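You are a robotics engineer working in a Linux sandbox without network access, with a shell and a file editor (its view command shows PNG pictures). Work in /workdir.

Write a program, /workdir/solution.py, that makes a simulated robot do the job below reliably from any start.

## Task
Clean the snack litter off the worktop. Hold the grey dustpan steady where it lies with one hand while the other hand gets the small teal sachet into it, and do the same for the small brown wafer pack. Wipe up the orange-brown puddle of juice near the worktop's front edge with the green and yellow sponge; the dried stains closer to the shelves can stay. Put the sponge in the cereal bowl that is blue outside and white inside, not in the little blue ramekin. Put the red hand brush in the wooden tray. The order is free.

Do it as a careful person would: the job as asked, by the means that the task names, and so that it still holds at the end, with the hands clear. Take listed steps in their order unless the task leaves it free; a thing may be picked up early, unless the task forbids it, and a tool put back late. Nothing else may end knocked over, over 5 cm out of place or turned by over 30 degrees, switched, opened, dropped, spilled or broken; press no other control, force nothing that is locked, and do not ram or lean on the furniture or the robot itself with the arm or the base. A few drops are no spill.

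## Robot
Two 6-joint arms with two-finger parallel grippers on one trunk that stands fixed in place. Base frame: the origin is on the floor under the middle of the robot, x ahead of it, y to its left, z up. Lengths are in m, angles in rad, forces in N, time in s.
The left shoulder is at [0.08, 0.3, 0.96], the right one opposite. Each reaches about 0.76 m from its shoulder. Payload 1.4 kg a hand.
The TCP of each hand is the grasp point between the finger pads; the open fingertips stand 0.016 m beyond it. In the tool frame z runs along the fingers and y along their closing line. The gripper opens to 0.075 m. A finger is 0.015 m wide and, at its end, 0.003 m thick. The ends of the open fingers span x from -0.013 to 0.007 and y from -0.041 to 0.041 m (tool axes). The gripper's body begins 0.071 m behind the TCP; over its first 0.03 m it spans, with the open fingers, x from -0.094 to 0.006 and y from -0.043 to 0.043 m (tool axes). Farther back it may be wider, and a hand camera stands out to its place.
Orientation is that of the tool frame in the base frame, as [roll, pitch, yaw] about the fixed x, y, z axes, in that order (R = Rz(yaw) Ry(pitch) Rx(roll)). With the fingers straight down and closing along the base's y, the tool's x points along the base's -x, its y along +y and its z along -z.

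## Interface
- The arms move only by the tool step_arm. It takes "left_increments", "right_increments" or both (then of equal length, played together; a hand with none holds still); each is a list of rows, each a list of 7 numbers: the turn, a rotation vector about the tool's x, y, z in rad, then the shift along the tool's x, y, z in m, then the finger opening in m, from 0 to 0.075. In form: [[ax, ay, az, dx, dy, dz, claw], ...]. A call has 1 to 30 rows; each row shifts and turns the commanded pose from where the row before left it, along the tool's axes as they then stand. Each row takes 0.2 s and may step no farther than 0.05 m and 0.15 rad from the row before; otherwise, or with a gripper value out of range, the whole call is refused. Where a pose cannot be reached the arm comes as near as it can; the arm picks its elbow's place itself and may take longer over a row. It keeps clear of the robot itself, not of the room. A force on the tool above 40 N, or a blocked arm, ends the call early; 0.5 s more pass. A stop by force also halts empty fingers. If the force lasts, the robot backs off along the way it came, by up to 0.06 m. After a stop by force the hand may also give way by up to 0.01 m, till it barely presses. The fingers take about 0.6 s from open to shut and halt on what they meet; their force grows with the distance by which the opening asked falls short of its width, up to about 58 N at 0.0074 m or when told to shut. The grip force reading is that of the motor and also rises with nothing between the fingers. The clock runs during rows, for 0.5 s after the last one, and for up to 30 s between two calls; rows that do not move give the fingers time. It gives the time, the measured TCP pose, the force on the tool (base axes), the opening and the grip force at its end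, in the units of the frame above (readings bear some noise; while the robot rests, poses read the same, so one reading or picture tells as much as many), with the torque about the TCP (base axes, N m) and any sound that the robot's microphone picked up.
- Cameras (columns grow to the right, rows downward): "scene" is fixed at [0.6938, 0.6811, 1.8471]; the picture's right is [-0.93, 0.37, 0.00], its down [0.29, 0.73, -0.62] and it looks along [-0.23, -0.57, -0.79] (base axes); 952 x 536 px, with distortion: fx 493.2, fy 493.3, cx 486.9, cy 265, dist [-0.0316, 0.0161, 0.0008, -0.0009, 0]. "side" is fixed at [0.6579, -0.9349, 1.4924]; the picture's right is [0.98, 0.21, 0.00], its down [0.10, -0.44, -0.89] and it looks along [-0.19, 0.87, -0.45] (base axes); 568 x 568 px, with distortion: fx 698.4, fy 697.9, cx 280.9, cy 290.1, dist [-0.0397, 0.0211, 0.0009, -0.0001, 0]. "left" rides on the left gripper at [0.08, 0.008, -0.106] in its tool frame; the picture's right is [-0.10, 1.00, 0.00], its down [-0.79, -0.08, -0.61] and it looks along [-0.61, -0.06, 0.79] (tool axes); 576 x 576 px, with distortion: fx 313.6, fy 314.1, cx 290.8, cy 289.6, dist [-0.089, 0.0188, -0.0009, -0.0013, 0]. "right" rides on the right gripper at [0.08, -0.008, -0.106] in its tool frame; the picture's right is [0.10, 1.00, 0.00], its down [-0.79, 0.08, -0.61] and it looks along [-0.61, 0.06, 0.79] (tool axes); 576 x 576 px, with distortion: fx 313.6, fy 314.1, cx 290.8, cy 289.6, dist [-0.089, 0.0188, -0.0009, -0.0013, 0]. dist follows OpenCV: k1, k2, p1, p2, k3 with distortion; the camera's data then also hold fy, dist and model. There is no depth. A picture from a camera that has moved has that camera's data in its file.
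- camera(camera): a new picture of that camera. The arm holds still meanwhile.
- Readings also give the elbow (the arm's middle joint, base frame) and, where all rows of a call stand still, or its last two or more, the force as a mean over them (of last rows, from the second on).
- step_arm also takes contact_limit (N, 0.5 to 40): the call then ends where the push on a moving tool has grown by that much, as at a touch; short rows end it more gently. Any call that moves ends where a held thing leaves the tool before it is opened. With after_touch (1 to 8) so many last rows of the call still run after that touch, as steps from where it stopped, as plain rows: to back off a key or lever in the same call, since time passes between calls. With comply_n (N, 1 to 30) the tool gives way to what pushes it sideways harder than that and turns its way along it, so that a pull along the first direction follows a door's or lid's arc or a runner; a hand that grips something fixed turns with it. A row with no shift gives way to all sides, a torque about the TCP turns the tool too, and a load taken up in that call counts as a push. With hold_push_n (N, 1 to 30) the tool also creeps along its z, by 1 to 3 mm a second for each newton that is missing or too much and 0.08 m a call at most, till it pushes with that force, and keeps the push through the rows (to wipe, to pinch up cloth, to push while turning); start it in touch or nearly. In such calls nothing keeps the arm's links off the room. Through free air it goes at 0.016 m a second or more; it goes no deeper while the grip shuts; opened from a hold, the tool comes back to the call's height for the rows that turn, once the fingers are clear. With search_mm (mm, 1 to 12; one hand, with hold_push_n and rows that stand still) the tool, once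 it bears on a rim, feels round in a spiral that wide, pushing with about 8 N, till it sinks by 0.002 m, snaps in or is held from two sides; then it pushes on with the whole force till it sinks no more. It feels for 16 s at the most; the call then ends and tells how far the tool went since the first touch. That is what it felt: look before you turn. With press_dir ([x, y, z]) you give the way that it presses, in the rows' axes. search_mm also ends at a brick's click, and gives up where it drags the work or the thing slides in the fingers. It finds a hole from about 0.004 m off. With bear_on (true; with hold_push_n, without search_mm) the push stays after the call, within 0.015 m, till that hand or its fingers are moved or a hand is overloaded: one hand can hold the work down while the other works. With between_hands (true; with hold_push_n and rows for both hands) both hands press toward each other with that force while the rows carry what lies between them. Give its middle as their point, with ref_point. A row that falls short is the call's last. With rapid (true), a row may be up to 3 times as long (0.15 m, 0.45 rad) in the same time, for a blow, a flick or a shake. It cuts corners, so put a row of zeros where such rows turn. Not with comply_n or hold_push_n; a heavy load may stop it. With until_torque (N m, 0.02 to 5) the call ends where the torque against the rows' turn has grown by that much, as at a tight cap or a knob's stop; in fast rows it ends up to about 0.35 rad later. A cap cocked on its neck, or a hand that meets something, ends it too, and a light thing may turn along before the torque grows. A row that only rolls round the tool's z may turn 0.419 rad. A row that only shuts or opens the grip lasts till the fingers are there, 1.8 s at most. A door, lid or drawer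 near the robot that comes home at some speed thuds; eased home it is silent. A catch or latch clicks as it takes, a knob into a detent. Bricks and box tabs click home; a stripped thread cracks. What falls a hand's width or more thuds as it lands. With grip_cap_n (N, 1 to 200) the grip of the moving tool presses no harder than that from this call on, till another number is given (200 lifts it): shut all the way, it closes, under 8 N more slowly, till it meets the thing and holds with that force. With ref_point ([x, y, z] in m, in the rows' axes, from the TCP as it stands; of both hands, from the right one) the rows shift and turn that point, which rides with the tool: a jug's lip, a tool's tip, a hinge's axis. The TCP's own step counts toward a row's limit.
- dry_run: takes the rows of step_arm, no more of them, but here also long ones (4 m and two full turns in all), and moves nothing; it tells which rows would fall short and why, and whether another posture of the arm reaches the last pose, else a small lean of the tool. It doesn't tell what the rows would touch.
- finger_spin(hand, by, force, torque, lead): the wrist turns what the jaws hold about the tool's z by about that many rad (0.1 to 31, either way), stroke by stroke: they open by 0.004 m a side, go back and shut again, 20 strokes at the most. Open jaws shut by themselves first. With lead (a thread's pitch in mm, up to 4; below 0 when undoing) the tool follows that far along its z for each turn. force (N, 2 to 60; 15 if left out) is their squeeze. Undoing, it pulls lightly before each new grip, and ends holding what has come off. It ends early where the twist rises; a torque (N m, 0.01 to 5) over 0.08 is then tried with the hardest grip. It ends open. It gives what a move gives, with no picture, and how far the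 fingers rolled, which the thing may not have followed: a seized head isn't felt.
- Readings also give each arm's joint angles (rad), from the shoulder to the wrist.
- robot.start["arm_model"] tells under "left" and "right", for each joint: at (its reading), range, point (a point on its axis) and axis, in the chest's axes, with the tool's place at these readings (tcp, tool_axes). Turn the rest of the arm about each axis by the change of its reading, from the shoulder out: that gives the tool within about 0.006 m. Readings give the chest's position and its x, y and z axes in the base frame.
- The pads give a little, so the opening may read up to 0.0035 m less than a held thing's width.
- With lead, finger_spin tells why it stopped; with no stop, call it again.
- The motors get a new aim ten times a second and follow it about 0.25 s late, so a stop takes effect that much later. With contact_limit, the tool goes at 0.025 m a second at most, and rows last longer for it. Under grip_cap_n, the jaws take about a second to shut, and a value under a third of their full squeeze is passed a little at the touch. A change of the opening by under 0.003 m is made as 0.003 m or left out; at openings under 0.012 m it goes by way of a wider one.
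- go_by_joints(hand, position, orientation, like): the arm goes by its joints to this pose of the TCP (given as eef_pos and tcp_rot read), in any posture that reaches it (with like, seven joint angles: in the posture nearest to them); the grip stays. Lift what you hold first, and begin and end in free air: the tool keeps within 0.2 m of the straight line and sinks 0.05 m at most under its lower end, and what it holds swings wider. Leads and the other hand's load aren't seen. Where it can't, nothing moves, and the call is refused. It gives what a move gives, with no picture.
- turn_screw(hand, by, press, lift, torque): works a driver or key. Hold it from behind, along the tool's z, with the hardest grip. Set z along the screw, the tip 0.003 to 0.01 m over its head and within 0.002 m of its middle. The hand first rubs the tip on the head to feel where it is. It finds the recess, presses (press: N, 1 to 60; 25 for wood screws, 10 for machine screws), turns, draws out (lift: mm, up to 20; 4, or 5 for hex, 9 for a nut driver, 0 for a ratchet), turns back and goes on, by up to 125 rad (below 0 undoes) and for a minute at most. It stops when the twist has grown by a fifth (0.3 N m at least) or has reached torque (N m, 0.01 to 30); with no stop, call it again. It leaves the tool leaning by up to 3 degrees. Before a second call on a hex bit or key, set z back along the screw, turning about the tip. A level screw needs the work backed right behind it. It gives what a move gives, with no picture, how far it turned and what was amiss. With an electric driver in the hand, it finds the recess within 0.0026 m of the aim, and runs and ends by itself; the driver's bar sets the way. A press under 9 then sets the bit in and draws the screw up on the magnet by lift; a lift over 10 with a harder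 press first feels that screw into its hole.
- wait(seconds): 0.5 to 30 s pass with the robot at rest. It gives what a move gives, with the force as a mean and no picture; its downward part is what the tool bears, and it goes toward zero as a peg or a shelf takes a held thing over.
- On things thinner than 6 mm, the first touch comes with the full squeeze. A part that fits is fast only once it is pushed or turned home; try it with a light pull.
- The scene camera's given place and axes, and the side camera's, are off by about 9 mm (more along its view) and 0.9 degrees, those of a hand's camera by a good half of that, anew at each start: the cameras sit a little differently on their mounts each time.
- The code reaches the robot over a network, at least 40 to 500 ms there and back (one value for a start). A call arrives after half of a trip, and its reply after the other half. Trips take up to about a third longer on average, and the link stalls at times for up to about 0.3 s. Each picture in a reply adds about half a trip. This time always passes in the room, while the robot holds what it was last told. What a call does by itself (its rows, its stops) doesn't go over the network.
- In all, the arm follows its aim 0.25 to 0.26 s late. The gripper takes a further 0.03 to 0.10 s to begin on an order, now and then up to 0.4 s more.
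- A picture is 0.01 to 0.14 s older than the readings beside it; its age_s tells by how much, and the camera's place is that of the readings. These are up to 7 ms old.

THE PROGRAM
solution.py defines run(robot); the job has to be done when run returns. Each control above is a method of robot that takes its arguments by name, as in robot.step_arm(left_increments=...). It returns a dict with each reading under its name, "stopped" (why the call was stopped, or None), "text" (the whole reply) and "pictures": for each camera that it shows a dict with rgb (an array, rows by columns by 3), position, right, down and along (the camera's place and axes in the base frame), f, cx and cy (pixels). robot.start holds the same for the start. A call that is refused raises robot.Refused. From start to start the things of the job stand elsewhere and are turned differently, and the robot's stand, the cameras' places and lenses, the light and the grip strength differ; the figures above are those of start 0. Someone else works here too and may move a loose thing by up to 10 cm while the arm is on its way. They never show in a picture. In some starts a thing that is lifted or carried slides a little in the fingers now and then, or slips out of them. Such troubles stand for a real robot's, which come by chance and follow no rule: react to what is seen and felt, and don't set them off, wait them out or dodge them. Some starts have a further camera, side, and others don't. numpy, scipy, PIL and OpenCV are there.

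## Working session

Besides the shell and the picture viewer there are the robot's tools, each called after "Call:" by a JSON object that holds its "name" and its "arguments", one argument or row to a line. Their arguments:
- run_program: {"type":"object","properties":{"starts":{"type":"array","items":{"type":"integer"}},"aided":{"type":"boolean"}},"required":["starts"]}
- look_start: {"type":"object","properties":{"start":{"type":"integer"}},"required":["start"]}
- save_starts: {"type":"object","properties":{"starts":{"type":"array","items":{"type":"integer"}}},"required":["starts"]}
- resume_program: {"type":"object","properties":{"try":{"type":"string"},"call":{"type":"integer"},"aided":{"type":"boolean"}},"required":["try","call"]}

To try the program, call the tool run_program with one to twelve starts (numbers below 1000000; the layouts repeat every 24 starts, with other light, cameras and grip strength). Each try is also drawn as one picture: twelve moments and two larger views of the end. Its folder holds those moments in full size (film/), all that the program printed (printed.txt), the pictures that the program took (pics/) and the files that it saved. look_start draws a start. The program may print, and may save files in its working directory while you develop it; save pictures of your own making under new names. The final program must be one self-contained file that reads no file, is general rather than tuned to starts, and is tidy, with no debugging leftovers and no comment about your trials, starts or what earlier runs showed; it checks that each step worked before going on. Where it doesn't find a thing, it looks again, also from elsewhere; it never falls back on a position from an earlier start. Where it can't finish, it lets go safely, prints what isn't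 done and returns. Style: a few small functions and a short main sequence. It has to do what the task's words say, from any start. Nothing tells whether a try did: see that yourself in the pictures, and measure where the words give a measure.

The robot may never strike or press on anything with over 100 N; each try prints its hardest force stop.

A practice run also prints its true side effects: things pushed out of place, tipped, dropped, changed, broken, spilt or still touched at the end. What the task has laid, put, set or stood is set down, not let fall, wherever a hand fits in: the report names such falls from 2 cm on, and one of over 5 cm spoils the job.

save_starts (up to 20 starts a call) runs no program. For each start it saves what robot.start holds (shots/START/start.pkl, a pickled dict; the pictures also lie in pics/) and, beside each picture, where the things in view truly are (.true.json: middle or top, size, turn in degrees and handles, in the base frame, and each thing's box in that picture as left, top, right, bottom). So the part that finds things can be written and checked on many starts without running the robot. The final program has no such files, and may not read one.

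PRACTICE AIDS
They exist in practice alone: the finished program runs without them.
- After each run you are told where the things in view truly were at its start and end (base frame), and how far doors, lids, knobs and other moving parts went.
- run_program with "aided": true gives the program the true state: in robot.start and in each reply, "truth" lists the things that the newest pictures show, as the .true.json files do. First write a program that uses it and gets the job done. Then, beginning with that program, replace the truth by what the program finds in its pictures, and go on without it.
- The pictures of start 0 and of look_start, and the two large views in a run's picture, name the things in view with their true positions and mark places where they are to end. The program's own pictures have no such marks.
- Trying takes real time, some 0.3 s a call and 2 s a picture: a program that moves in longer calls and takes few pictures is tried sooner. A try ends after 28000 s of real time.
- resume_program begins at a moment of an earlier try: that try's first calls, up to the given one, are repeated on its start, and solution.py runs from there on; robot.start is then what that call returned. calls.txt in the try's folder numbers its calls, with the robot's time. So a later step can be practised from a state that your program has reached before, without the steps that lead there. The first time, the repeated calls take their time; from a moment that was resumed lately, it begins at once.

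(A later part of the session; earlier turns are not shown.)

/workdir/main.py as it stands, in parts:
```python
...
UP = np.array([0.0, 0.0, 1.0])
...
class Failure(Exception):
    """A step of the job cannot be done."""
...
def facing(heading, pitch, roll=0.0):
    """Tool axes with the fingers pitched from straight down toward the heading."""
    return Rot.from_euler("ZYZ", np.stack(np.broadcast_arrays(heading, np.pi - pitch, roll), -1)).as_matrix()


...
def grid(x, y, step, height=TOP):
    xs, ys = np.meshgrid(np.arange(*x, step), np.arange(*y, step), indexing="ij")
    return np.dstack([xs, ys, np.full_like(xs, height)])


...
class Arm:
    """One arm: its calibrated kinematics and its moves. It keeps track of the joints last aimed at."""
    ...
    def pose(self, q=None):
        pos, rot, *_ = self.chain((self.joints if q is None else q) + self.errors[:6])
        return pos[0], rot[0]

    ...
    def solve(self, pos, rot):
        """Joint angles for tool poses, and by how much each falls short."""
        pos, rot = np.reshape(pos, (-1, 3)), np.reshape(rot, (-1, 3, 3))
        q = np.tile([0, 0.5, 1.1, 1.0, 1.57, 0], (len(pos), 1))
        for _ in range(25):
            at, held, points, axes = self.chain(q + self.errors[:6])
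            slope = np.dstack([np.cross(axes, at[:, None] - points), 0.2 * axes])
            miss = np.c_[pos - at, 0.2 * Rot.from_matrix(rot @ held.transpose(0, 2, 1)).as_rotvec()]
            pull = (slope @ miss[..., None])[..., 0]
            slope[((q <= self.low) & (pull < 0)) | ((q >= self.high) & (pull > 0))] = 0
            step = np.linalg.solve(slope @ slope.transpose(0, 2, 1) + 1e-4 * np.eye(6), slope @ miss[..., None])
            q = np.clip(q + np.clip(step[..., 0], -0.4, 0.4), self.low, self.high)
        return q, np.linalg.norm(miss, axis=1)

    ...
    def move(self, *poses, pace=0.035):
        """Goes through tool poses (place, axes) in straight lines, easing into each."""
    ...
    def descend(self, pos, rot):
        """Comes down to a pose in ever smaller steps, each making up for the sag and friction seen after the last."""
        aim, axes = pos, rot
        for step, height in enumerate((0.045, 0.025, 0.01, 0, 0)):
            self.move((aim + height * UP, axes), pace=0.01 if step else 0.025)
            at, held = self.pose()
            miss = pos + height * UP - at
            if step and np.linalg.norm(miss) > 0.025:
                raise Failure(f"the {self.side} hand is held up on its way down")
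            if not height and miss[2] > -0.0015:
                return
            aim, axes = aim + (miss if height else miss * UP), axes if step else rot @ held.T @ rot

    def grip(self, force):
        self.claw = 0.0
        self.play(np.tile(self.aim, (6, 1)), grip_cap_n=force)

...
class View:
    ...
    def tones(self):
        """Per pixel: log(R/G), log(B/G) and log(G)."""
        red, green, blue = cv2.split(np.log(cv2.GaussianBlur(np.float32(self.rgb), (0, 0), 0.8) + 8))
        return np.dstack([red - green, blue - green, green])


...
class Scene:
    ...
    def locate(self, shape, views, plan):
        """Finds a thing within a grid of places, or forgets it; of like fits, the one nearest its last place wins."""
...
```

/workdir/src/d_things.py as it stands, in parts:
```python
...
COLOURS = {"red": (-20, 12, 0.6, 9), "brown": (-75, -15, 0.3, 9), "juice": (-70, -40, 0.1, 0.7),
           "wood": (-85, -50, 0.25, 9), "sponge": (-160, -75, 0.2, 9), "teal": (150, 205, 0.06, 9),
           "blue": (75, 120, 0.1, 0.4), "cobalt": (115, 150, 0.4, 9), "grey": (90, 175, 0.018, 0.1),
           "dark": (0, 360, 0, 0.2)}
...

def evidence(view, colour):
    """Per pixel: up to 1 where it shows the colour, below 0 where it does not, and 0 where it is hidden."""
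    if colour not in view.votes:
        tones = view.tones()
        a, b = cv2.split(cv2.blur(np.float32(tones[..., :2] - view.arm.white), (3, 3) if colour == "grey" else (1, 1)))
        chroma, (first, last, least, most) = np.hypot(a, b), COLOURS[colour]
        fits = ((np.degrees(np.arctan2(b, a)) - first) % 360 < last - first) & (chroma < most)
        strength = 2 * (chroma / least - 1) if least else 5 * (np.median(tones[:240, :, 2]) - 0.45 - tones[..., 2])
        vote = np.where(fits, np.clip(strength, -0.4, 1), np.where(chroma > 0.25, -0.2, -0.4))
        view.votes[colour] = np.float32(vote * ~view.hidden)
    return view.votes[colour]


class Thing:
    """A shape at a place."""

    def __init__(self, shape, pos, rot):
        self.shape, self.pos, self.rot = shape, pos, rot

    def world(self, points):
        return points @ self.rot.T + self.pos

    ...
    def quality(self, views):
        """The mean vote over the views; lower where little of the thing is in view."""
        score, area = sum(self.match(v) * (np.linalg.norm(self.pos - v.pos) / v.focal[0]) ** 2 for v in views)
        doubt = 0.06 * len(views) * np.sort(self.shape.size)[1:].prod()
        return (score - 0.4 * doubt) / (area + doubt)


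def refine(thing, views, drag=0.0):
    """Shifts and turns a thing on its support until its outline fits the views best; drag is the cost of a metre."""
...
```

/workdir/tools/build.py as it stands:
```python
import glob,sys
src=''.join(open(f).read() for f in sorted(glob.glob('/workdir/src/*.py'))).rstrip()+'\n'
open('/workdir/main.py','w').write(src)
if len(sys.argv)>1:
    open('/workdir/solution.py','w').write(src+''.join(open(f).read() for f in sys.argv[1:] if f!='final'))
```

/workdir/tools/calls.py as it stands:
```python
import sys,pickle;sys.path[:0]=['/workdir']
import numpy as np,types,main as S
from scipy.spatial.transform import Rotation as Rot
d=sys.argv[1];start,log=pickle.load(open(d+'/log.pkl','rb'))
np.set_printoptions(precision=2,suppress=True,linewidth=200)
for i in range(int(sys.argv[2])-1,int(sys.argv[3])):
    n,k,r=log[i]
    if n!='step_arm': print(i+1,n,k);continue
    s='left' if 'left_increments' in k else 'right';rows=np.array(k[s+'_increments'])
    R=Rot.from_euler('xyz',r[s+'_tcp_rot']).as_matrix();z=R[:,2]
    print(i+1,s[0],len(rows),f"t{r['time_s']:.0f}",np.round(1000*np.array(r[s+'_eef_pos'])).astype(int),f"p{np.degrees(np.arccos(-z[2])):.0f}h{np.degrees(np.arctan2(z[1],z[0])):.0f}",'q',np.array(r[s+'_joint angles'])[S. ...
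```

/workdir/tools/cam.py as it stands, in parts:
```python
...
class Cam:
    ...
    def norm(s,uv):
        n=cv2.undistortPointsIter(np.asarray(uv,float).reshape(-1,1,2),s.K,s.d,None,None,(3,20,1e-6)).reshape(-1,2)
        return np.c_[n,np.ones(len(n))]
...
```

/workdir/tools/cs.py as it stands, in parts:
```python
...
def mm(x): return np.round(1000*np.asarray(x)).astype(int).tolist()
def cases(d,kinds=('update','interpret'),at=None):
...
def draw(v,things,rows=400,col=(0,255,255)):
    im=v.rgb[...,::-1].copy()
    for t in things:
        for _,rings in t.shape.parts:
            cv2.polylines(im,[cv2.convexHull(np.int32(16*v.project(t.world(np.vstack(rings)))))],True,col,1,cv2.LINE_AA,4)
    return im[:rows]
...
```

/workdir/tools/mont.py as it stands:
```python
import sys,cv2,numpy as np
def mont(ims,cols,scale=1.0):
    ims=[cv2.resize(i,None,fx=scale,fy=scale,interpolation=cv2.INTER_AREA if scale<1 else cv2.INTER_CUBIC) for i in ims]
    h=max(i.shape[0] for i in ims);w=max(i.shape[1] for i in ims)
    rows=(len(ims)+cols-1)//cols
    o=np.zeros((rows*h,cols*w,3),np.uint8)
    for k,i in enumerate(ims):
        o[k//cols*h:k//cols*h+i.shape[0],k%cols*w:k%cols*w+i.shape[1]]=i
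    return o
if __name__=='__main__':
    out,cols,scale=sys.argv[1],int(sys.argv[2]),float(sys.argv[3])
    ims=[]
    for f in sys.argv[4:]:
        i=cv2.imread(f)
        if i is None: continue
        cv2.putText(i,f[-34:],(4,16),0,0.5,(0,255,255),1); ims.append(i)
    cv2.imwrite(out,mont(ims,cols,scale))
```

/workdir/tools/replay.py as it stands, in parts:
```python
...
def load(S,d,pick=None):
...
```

```bash
cd /workdir && sed -n '/dustpan/,$p' runs/018_start25/trace.txt | grep -v " look " | cut -c1-140 | head -42; echo; grep -v " look " runs/018_start32/trace.txt | cut -c1-140 | head -42
```

```text
55 see dustpan  [548, 32, 912] d [0, 0] y0 q0.33/0.33 
60 down [419, 34, 51] r p60 h-1 l0 err [1, -1, 0] aim [3, -3, -8] e1.79 F [-1.0, 1.0, 2.0]
61 grip r (15,) 22 12.0
65 see teal sachet  [553, 285, 913] d [0, 2] y4 q0.35/0.39 
71 down [553, 285, 48] l p40 h-47 l0 err [0, 0, 1] aim [1, 0, -6] e1.41 F [1.0, 0.0, 2.0]
72 grip l (4,) 2 4.9
78 down [564, 71, 55] l p40 h-47 l0 err [0, 0, 1] aim [1, 0, 6] e1.20 F [3.0, -1.0, 0.0]
84 see teal sachet  [562, 77, 916] d [-2, 5] y-3 q0.21/0.31 
84 done teal sachet t 170.1
88 see wafer pack  [770, 196, 927] d [-2, 2] y-4 q0.27/0.31 
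  FAIL 91 descend the left hand is held up on its way down
  STOP 92 stopped in row 30 (left hand): the arm was blocked; the commanded pose is now the measured one
122 juice [847]
122 survey  tray[580, -352] stpan[548, 32] brush[540, -351]  bowl[713, 367] mekin[549, 747] ponge[420, 440] achet[562, 77]  pack[771, 195] [
126 see dustpan  [548, 32, 912] d [0, 0] y0 q0.33/0.33 
131 down [419, 34, 51] r p60 h-1 l0 err [1, 0, -2] aim [2, -6, -11] e1.80 F [-1.0, -1.0, 2.0]
132 grip r (15,) 22 15.1
136 see wafer pack  [775, 193, 927] d [4, -3] y-6 q0.25/0.33 
  FAIL 139 descend the left hand is held up on its way down
170 juice [831]
170 survey  tray[580, -352] stpan[548, 32] brush[540, -351]  bowl[711, 367] mekin[547, 748] ponge[420, 441] achet[563, 76]  pack[773, 194] [
174 see sponge  [420, 441, 896] d [1, 0] y-0 q0.92/0.93 
179 down [420, 441, 23] l p40 h-31 l0 err [1, 2, 0] aim [1, -4, -7] e1.95 F [-1.0, -1.0, 1.0]
180 grip l (12,) 42 7.5
187 down [455, 284, 23] l p40 h-30 l0 err [1, 0, 0] aim [0, -3, -9] e2.09 F [3.0, 2.0, 2.0]
191 juice []
193 see cereal bowl  [716, 366, 912] d [5, -1] y-0 q0.65/0.72 
199 down [714, 368, 62] l p60 h-0 l0 err [1, 1, 3] aim [1, -4, -8] e1.12 F [-1.0, 1.0, 2.0]
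205 see sponge MOVED [737, 365, 918] d [21, -1] y-1 q0.52/0.71 
205 done sponge t 430.5
209 see dustpan  [548, 32, 912] d [0, 0] y0 q0.32/0.32 
214 down [419, 34, 51] r p60 h-1 l0 err [0, -1, -1] aim [2, -7, -12] e1.81 F [0.0, 1.0, 3.0]
215 grip r (15,) 22 13.9
219 see wafer pack  [773, 193, 927] d [0, -1] y-2 q0.31/0.32 
224 down [773, 193, 74] l p70 h2 l0 err [0, -2, -1] aim [0, -6, 7] e0.58 F [9.0, -2.0, -0.0]
225 grip l (4,) 2 23.1
233 down [541, -13, 79] l p69 h-88 l0 err [-2, 1, 0] aim [-2, -4, -1] e1.24 F [2.0, -0.0, 1.0]
239 see wafer pack MOVED [527, 7, 930] d [-15, 20] y58 q-0.29/-0.06 
239 done wafer pack t 499.5
269 juice []
269 survey  tray[580, -352] stpan[548, 32] brush[540, -351]  bowl[713, 367] mekin[548, 749] ponge[744, 371] achet[562, 76]  pack[527, 7] []
Starting over: the left hand is held up on its way down

26 juice [849]
26 survey  tray[632, -387] stpan[656, 6] brush[532, -180]  bowl[659, 334] mekin[579, 704] ponge[488, 433] achet[544, 169]  pack[660, 220] [8
30 see hand brush  [532, -179, 919] d [0, 0] y-0 q0.48/0.48 
36 down [557, -179, 50] r p30 h-0 l0 err [0, 0, 0] aim [2, -1, 3] e1.20 F [5.0, 2.0, 1.0]
37 grip r (60,) 36 52.4
40 see wooden tray  [632, -387, 911] d [0, 0] y0 q0.57/0.57 
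46 down [618, -335, 63] r p30 h-0 l-0 err [11, 0, 15] aim [19, -3, 24] e0.68 F [10.0, -1.0, 4.0]
52 see hand brush MOVED [639, -331, 929] d [45, 5] y1 q0.28/0.47 
52 done hand brush t 23.5
56 see dustpan MOVED [654, 26, 912] d [-2, 20] y1 q0.39/0.48 
  FAIL 61 descend the right hand is held up on its way down
89 juice [841]
89 survey  tray[632, -387] stpan[654, 26] brush[639, -331]  bowl[659, 334] mekin[579, 704] ponge[487, 435] achet[543, 169]  pack[659, 220] [
93 see dustpan  [654, 26, 912] d [0, 0] y-0 q0.48/0.48 
98 down [641, -94, 32] r p50 h-1 l0 err [-6, -1, -11] aim [-7, -5, -11] e1.19 F [6.0, 4.0, 1.0]
99 grip r (15,) 0 29.0
  FAIL 99 do_chore the fingers closed beside the dustpan
129 juice [842]
129 survey  tray[632, -387] stpan[656, -20] brush[639, -331]  bowl[659, 334] mekin[581, 704] ponge[487, 434] achet[542, 168]  pack[659, 220]
133 see dustpan  [656, -20, 912] d [0, 0] y0 q0.39/0.39 
138 down [636, -139, 32] r p50 h-4 l0 err [0, 0, -2] aim [1, -2, -8] e1.22 F [0.0, 0.0, 1.0]
139 grip r (15,) 3 16.8
143 see wafer pack  [659, 217, 927] d [0, -3] y-6 q0.32/0.37 
149 down [659, 217, 74] l p60 h-30 l0 err [0, 2, -3] aim [0, 2, -11] e1.36 F [2.0, 0.0, 3.0]
150 grip l (4,) 2 4.6
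  STOP 152 stopped in row 7 (left hand): the held thing left the tool; the commanded pose is now the measured one
  FAIL 152 do_chore the left arm was stopped (stopped in row 7 (left hand): the held thing left the tool; the commanded pose is now the meas
184 juice [831]
184 survey  tray[632, -387] stpan[656, -20] brush[639, -331]  bowl[659, 334] mekin[580, 705] ponge[487, 434] achet[542, 169]  pack[667, 217]
188 see dustpan  [656, -20, 912] d [0, 0] y0 q0.41/0.41 
193 down [636, -139, 32] r p50 h-4 l0 err [0, 0, 0] aim [0, -4, -13] e1.22 F [-0.0, 1.0, 2.0]
194 grip r (15,) 3 17.3
198 see wafer pack  [668, 216, 927] d [1, -1] y-10 q0.28/0.33 
203 down [668, 216, 74] l p55 h-31 l0 err [-1, -1, 0] aim [0, -1, 8] e1.13 F [8.0, -0.0, 1.0]
204 grip l (4,) 2 6.7
210 down [643, 25, 80] l p55 h-31 l0 err [-2, 0, 0] aim [0, -2, 14] e0.96 F [10.0, -3.0, 0.0]
216 see wafer pack  [646, 24, 930] d [2, -2] y-7 q0.19/0.22 
216 done wafer pack t 452.2
223 see sponge  [487, 436, 896] d [0, 2] y-1 q0.89/0.92 
228 down [487, 436, 23] l p40 h105 l0 err [-1, 0, 1] aim [0, -1, -5] e1.04 F [1.0, 0.0, 0.0]
229 grip l (12,) 42 7.3
236 down [496, 241, 24] l p40 h2 l1 err [1, 0, 0] aim [1, 1, -6] e1.96 F [0.0, -0.0, 3.0]
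```

```bash
cd /workdir && python3 tools/calls.py runs/018_start25 87 93 | cut -c1-130; python3 tools/calls.py runs/018_start25 137 140 | cut -c1-130;  python3 tools/calls.py runs/018_start25 220 224 | cut -c1-130; echo; python3 tools/calls.py runs/018_start32 39 49 | cut -c1-130; ls runs/018_start32/o0[45]* runs/018_start25/o088*; python3 tools/mont.py a 3 0.75 runs/018_start32/o040* runs/018_start32/o052* runs/018_start32/o056* runs/018_start25/o088_1*
```

```text
87 l 5 t176 [ 682  238 1039] p58h-19 q [ 0.05  0.76  0.84  0.54  1.33 -0.19] F [-8. -0. -4.] o 55.5 
88 camera {'camera': 'left'}
89 l 11 t181 [731 221 912] p54h-26 q [ 0.05  1.27  0.33  0.65  1.25 -0.15] F [-5.  0.  1.] o 55.5 
90 l 7 t183 [ 767  219 1015] p71h-23 q [ 0.05  1.24  0.21  0.47  1.24 -0.17] F [ 1. -0.  3.] o 55.5 
91 l 15 t187 [765 220 934] p64h-25 q [ 0.04  1.38  0.15  0.53  1.23 -0.17] F [-4. -0. -2.] o 55.5 
92 l 30 t194 [ 563  341 1065] p34h-16 q [-0.14  0.93  0.14  1.52  1.35 -0.2 ] F [ 2. -0.  4.] o 55.5 stopped in row 30 (left hand)
93 l 3 t195 [ 562  344 1064] p34h-15 q [-0.14  0.93  0.14  1.53  1.35 -0.2 ] F [-1. -2. -4.] o 55.5  left hand out of reach, appro
137 l 12 t293 [735 228 914] p53h5 q [0.15 1.22 0.41 0.59 1.76 0.01] F [ 0.  1. -1.] o 62.4 
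138 l 8 t295 [ 771  222 1017] p71h4 q [0.15 1.21 0.26 0.43 1.77 0.03] F [-3.  0.  3.] o 62.4 
139 l 15 t299 [767 215 924] p63h4 q [0.17 1.26 0.42 0.37 1.78 0.03] F [-5.  1. -1.] o 62.4 
140 l 30 t305 [ 370  380 1088] p31h2 q [-0.28 -0.07  1.5   1.18  1.44 -0.25] F [5. 0. 4.] o 62.4 
220 l 12 t463 [736 229 928] p55h5 q [0.15 1.2  0.42 0.58 1.77 0.02] F [-9.  2.  0.] o 62.7 
221 l 7 t465 [767 221 991] p68h4 q [0.16 1.19 0.36 0.41 1.78 0.03] F [-8.  1. -0.] o 62.7 
222 l 6 t467 [773 221 973] p68h4 q [0.16 1.25 0.32 0.4  1.78 0.04] F [ 5. -0. -1.] o 62.7 
223 l 3 t468 [771 222 948] p67h4 q [0.16 1.17 0.57 0.24 1.78 0.04] F [12. -1.  0.] o 62.7 
224 l 1 t469 [770 217 945] p67h4 q [0.16 1.17 0.58 0.24 1.79 0.04] F [ 9. -2. -0.] o 62.7 

39 r 11 t88 [ 563 -322 1053] p47h-1 q [-0.04  0.34  1.32  0.66  1.55 -0.06] F [11.  1.  3.] o 35.7 
40 camera {'camera': 'right'}
41 r 19 t92 [ 581 -327 1039] p32h-1 q [-0.05  0.85  0.41  1.33  1.56 -0.07] F [-3.  0. -2.] o 35.7 
42 r 9 t95 [ 602 -328  956] p25h-1 q [-0.05  1.07  0.31  1.32  1.56 -0.08] F [-1.  0.  2.] o 35.7 
43 r 14 t98 [ 624 -331  961] p30h-2 q [-0.05  1.06  0.34  1.21  1.56 -0.08] F [-7.  0. -2.] o 35.7 
44 r 11 t101 [ 630 -333  962] p32h-2 q [-0.05  1.06  0.34  1.18  1.56 -0.08] F [ 4. -0.  2.] o 35.7 
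45 r 4 t103 [ 635 -332  964] p35h-2 q [-0.05  0.95  0.58  1.02  1.56 -0.08] F [10.  0.  1.] o 35.7 
46 r 3 t104 [ 635 -332  962] p36h-2 q [-0.05  0.9   0.68  0.94  1.56 -0.08] F [10. -1.  4.] o 35.7 
47 r 10 t107 [ 642 -331  972] p38h-2 q [-0.05  0.89  0.68  0.91  1.56 -0.08] F [-1.  1. -0.] o 61.6 
48 r 9 t109 [ 631 -332  980] p34h-2 q [-0.05  1.04  0.32  1.19  1.56 -0.08] F [-2. -0.  0.] o 61.6 
49 r 18 t114 [ 562 -296 1042] p41h-35 q [0.11 0.56 0.96 1.04 2.02 0.55] F [-2. -1. -2.] o 61.6 
runs/018_start25/o088_0 pack.jpg
runs/018_start25/o088_1 pack.jpg
runs/018_start32/o040_0 tray.jpg
runs/018_start32/o052_0brush.jpg
runs/018_start32/o052_1brush.jpg
runs/018_start32/o056_0stpan.jpg
runs/018_start32/o056_1stpan.jpgTraceback (most recent call last):
  File "/workdir/tools/mont.py", line 17, in <module>
    cv2.imwrite(out,mont(ims,cols,scale))
    ~~~~~~~~~~~^^^^^^^^^^^^^^^^^^^^^^^^^^
cv2.error: OpenCV(4.12.0) /io/opencv/modules/imgcodecs/src/loadsave.cpp:1051: error: (-2:Unspecified error) could not find a writer for the specified extension in function 'imwrite_'
```

View /workdir/view/a.png

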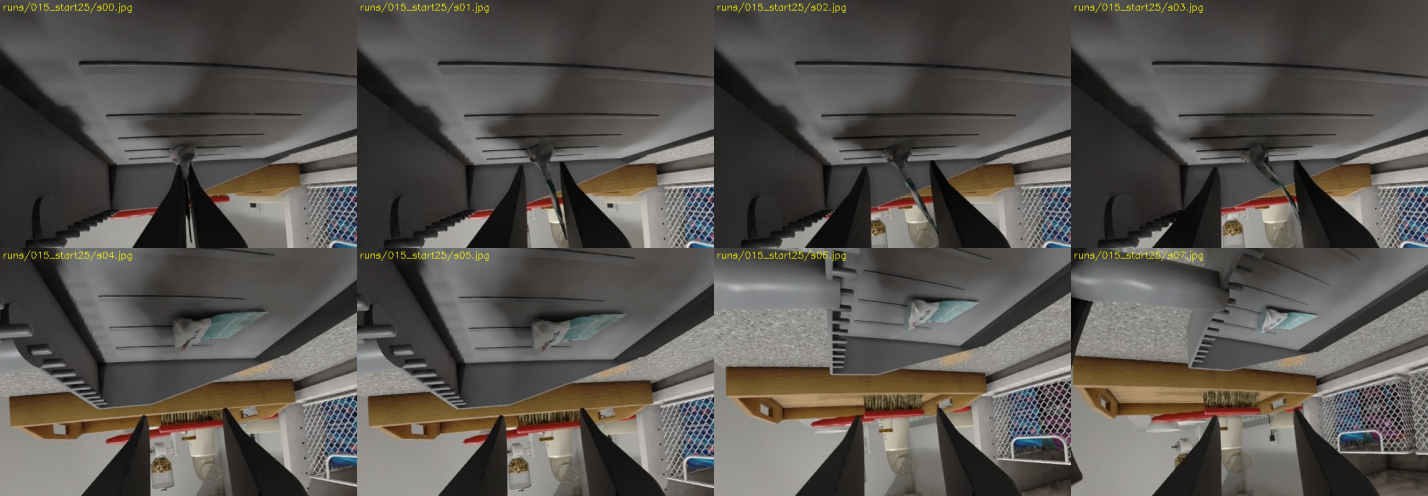

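```bash
cd /workdir && python3 - <<'E'
B='src/b_arm.py';s=open(B).read()
a=s.index("            pull = (slope @ miss");b=s.index("        return q, np.linalg.norm(miss")
s=s[:a]+'''            damping = np.multiply.outer(1e-5 + 0.2 * np.linalg.norm(miss, axis=1), np.eye(6))
            for _ in range(2):
                step = np.linalg.solve(slope @ slope.transpose(0, 2, 1) + damping, slope @ miss[..., None])[..., 0]
                slope[((q <= self.low) & (step < 0)) | ((q >= self.high) & (step > 0))] = 0
            q = np.clip(q + step, self.low, self.high)
'''+s[b:]
a=s.index("        aim, axes = pos, rot\n");b=s.index("    def grip(")
s=s[:a]+'''        lag, axes = np.zeros(3), rot
        for step, height in enumerate((0.045, 0.025, 0.01, 0, 0)):
            self.move((pos + lag + height * UP, axes), pace=0.01 if step else 0.025)
            (aim, wanted), (at, held) = self.pose(self.aim), self.pose()
            if at[2] > pos[2] + height + 0.025:
                raise Failure(f"the {self.side} hand is held up on its way down")
            if not height and at[2] < pos[2] + 0.0015:
                return
            lag, axes = aim - at if height else np.r_[lag[:2], aim[2] - at[2]], axes if step else wanted @ held.T @ rot

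'''+s[b:]
open(B,'w').write(s)
E
cp main.py /tmp/old_main.py; python3 tools/build.py; cat > /tmp/ik.py <<'E'
import sys,pickle,types,time;sys.path[:0]=['/workdir','/tmp']
import numpy as np,main as S,old_main as O
start=pickle.load(open('/workdir/runs/016_start0/probe.pkl','rb'))[0];rng=np.random.default_rng(0);n=3000
pos=rng.uniform([.3,-.1,.9],[.8,.6,1.15],(n,3));rot=S.facing(rng.uniform(-1.7,1.7,n),rng.uniform(.2,1.3,n))
M=[]
for m in(O,S):
    a=m.Arm(types.SimpleNamespace(start=start),'left');t=time.time();M.append(a.solve(pos,rot)[1]);print(time.time()-t,(M[-1]<.001).sum())
print('old ok new not',((M[0]<.001)&(M[1]>.001)).sum(),'worse',np.percentile(M[1]-M[0],[0,10,50,99,100]).round(3))
t=time.time();a.solve(pos[:40],rot[:40]);print(time.time()-t)
E
python3 /tmp/ik.py; python3 tools/mont.py view/a.png 3 0.75 runs/018_start32/o040* runs/018_start32/o052* runs/018_start32/o056* runs/018_start25/o088_1*
```

```text
0.2310774326324463 1096
0.2681617736816406 1097
old ok new not 0 worse [-0.335 -0.204 -0.     0.     0.   ]
0.009717226028442383
```

View /workdir/view/a.png

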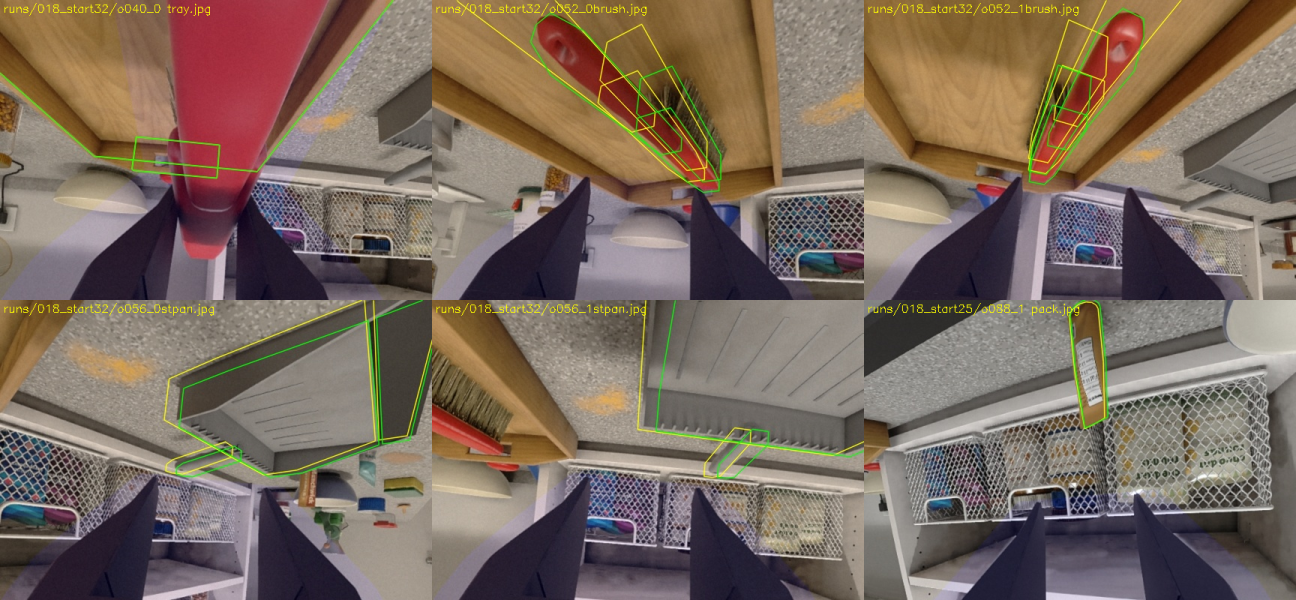

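```bash
cd /workdir && cat > /tmp/pan.py <<'E'
import sys,glob;sys.path[:0]=['/workdir/tools']
from cs import *
ims=[]
for d,at in (('018_start32',56),('018_start28',0),('018_start27',0),('014_start29',0)):
    for n,kind,shape,sc,views in cases('runs/'+d):
        if kind=='interpret' and len(ims)%8==0: sv=views[8] if 0 else views[7]
        if shape is S.PAN:
            for v in (views[0],sv):
                g=np.log(np.float32(v.rgb).mean(2)+8);hp=cv2.GaussianBlur(g,(0,0),.8)-cv2.GaussianBlur(g,(0,0),2.5);e=cv2.medianBlur(cv2.blur(np.abs(hp),(3,3)),5)
                f=lambda x:cv2.cvtColor(np.uint8(np.clip(x,0,1)*255),cv2.COLOR_GRAY2BGR)[:300]
                ims+=[draw(v,[sc[shape]],300),f((S.evidence(v,'grey')+.4)/1.4),f(e/.04)]
            break
cv2.imwrite('view/a.png',mont(ims,6,.42))
E
python3 /tmp/pan.py
```

```text
(no output)
```

View /workdir/view/a.png

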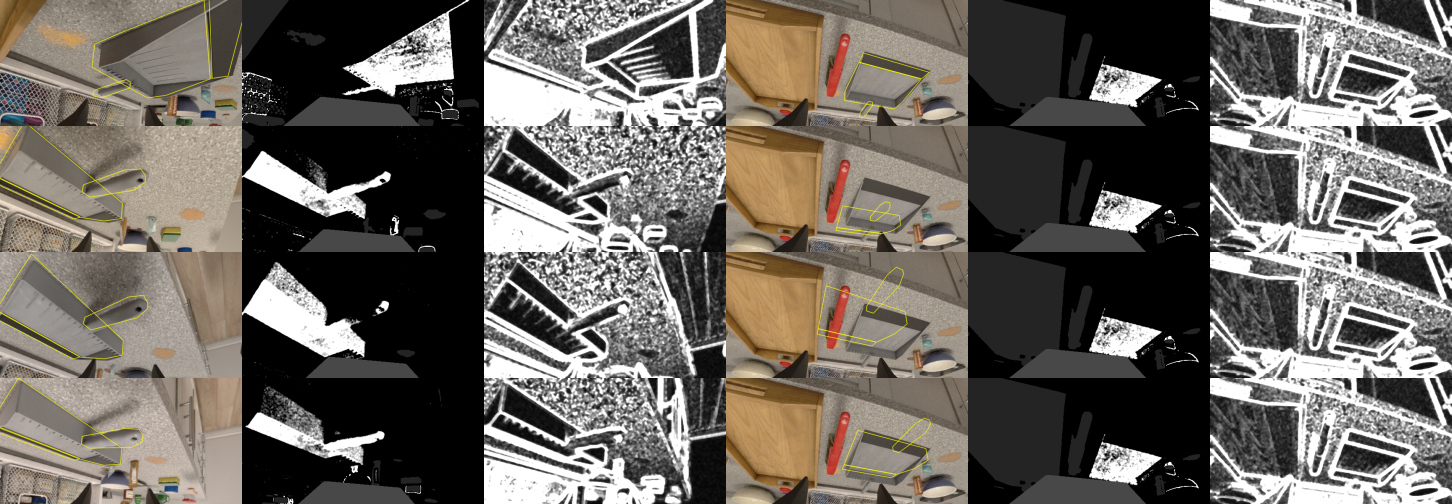

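```bash
cd /workdir && cp main.py /tmp/old_main.py && python3 - <<'E'
D='src/d_things.py';s=open(D).read()
a=s.index("def evidence(");b=s.index("class Thing:")
s=s[:a]+'''def smoothness(light):
    """Per pixel: up to 1 where a picture is much smoother than the speckled worktop, else below 0."""
    grain = cv2.medianBlur(cv2.blur(np.abs(light - cv2.GaussianBlur(light, (0, 0), 2.4)), (3, 3)), 5)
    return 3 - 7 * grain / np.median(grain[:240])


def evidence(view, colour):
    """Per pixel: up to 1 where it shows the colour, below 0 where it does not, and 0 where it is hidden."""
    if colour not in view.votes:
        tones, (first, last, least, most) = view.tones(), COLOURS[colour]
        a, b = cv2.split(cv2.blur(np.float32(tones[..., :2] - view.arm.white), (3, 3) if colour == "grey" else (1, 1)))
        chroma, shade = np.hypot(a, b), np.median(tones[:240, :, 2]) - tones[..., 2]
        fits = ((np.degrees(np.arctan2(b, a)) - first) % 360 < last - first) & (chroma < most)
        strength = np.where(fits, 2 * (chroma / least - 1) if least else 5 * (shade - 0.45), -1)
        if colour == "grey":
            strength = np.maximum(strength, np.where((chroma < 0.2) & (shade > 0.1), smoothness(tones[..., 2]), -1))
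        view.votes[colour] = np.float32(np.clip(strength, np.where(~fits & (chroma > 0.25), -0.2, -0.4), 1) * ~view.hidden)
    return view.votes[colour]


'''+s[b:]
open(D,'w').write(s)
E
python3 tools/build.py; cat > /tmp/pan2.py <<'E'
import sys,glob;sys.path[:0]=['/workdir/tools','/tmp']
from cs import *
import old_main as O
new=S.evidence
for d in sys.argv[1:]:
    out=[]
    for ev in (O.evidence,new):
        S.evidence=ev
        for n,kind,shape,sc,views in cases(d):
            if kind=='interpret':
                sc.locate(S.PAN,views,S.grid((sc.edge-.02,sc.edge+.47),(-.3,.3),.005));P=sc[S.PAN];q0=P.quality(views)
            if shape is S.PAN:
                F=S.refine(P,views);r=F.rot@P.rot.T
                out.append(f"{mm(P.pos)[:2]} q{q0:.2f} d{mm(F.pos-P.pos)[:2]} y{np.degrees(np.arctan2(r[1,0],r[0,0])):.0f} q{P.quality(views):.2f}/{F.quality(views):.2f}");break
    print(d[-11:],*out,sep=' | ',flush=True)
E
export OMP_NUM_THREADS=1; python3 /tmp/pan2.py runs/018_* >/tmp/a1 & python3 /tmp/pan2.py runs/014_* > /tmp/a2; wait; cat /tmp/a1 /tmp/a2
```

```text
018_start24 | [548, 45] q0.52 d[1, 5] y1 q0.49/0.51 | [547, 45] q0.56 d[2, 4] y0 q0.56/0.58
018_start25 | [548, 32] q0.44 d[1, 9] y-0 q0.33/0.36 | [548, 32] q0.50 d[2, 6] y-1 q0.45/0.48
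018_start27 | [506, -102] q0.44 d[5, 6] y1 q0.48/0.53 | [507, -102] q0.51 d[5, 6] y1 q0.54/0.60
018_start28 | [669, -20] q0.33 d[-2, 8] y2 q0.28/0.30 | [669, -21] q0.44 d[-3, 8] y2 q0.48/0.50
018_start30 | [556, 40] q0.44 d[6, 9] y-0 q0.35/0.41 | [556, 41] q0.51 d[5, 9] y-0 q0.45/0.51
018_start32 | [656, 6] q0.53 d[-2, 20] y1 q0.39/0.48 | [656, 6] q0.54 d[-2, 11] y0 q0.45/0.51
014_start25 | [547, 32] q0.44 d[4, 12] y1 q0.16/0.20 | [548, 32] q0.50 d[5, 6] y-1 q0.41/0.46
014_start26 | [492, -6] q0.57 d[3, 4] y-0 q0.52/0.55 | [492, -6] q0.62 d[3, 4] y-0 q0.60/0.64
014_start27 | [507, -102] q0.45 d[5, 8] y1 q0.37/0.42 | [507, -102] q0.52 d[6, 7] y0 q0.49/0.55
014_start28 | [669, -20] q0.31 d[2, 20] y2 q0.16/0.22 | [669, -20] q0.41 d[3, 8] y1 q0.43/0.49
014_start29 | [534, -4] q0.41 d[0, 12] y3 q0.17/0.19 | [534, -5] q0.50 d[2, 5] y1 q0.43/0.46
014_start30 | [556, 40] q0.43 d[11, 14] y2 q0.14/0.23 | [556, 40] q0.49 d[10, 9] y0 q0.37/0.47
```

```bash
cd /workdir && grep -v " look " runs/018_start27/trace.txt | cut -c1-150 | sed -n '2,22p'; python3 tools/calls.py runs/018_start30 41 49 | cut -c1-110; python3 tools/mont.py view/a.png 4 0.62 runs/018_start27/o051* runs/018_start27/o06[0-9]*achet* runs/018_start30/o050* runs/018_start25/o239*
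```

```text
26 survey  tray[532, -490] stpan[506, -102] brush[605, -291]  bowl[568, 230] mekin[494, 601] ponge[445, 401] achet[600, 121]  pack[680, 123] [823]
30 see hand brush  [605, -291, 919] d [0, 0] y-0 q0.62/0.62 
35 down [580, -293, 50] r p40 h4 l0 err [0, 1, -1] aim [-1, 1, -9] e1.49 F [0.0, -1.0, 2.0]
36 grip r (60,) 36 58.1
39 see wooden tray  [532, -492, 911] d [0, -2] y0 q0.58/0.58 
45 down [507, -493, 62] r p40 h4 l-0 err [-1, 0, 0] aim [6, -3, 15] e1.55 F [3.0, -1.0, -1.0]
51 see hand brush MOVED [536, -552, 907] d [4, -60] y12 q-0.22/0.13 LY
51 done hand brush t 21.7
55 see dustpan  [506, -102, 912] d [0, 0] y0 q0.48/0.48 
60 down [377, -92, 51] r p60 h-5 l0 err [0, 1, 1] aim [0, -1, -3] e2.32 F [-0.0, -2.0, 3.0]
61 grip r (15,) 22 17.3
65 see teal sachet  [601, 119, 913] d [1, -2] y-7 q0.16/0.22 
71 down [601, 119, 48] l p41 h-64 l10 err [0, -1, 2] aim [1, -4, 8] e0.80 F [-2.0, 1.0, -2.0]
72 grip l (4,) 0 32.4
  FAIL 72 do_chore the fingers closed beside the teal sachet
105 juice [790]
105 survey  tray[532, -492] stpan[506, -102] brush[536, -552]LY  bowl[567, 229] mekin[494, 601] ponge[445, 402] achet[587, 121]LY  pack[680, 122] [790
109 see dustpan  [506, -102, 912] d [0, 0] y0 q0.49/0.49 
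114 down [377, -92, 51] r p60 h-5 l0 err [0, 0, -1] aim [2, -1, -4] e2.33 F [-0.0, 1.0, 2.0]
115 grip r (15,) 22 17.7
  FAIL 115 do_chore there is no room to grip the teal sachet
41 r 3 t90 [ 568 -332  968] p26h-3 q [-0.06  0.72  0.91  1.06  1.57 -0.04] F [ 6. -0. -2.] o 35.7 
42 r 2 t90 [ 577 -333  971] p29h-2 q [-0.07  0.7   0.96  0.97  1.56 -0.05] F [ 4.  0. -0.] o 35.7 
43 r 3 t92 [ 576 -333  953] p29h-2 q [-0.06  0.68  1.05  0.9   1.56 -0.05] F [ 8.  1. -0.] o 35.7 
44 r 2 t93 [ 576 -333  943] p29h-2 q [-0.06  0.68  1.09  0.86  1.56 -0.05] F [ 8. -0.  0.] o 35.7 
45 r 10 t96 [ 582 -334  955] p32h-3 q [-0.06  0.66  1.1   0.82  1.57 -0.04] F [ 1.  0. -2.] o 62.0 
46 r 5 t98 [ 582 -334 1006] p34h-3 q [-0.06  0.67  0.89  1.    1.57 -0.05] F [-7. -0. -3.] o 62.0 
47 r 14 t101 [ 526 -289 1046] p41h-52 q [0.16 0.56 0.9  1.29 2.18 0.95] F [-10.  -4.  -7.] o 62.0 
48 camera {'camera': 'right'}
49 r 12 t104 [ 501 -326 1039] p39h-3 q [-0.06  0.21  1.46  0.79  1.56 -0.03] F [3. 0. 1.] o 62.0 
```

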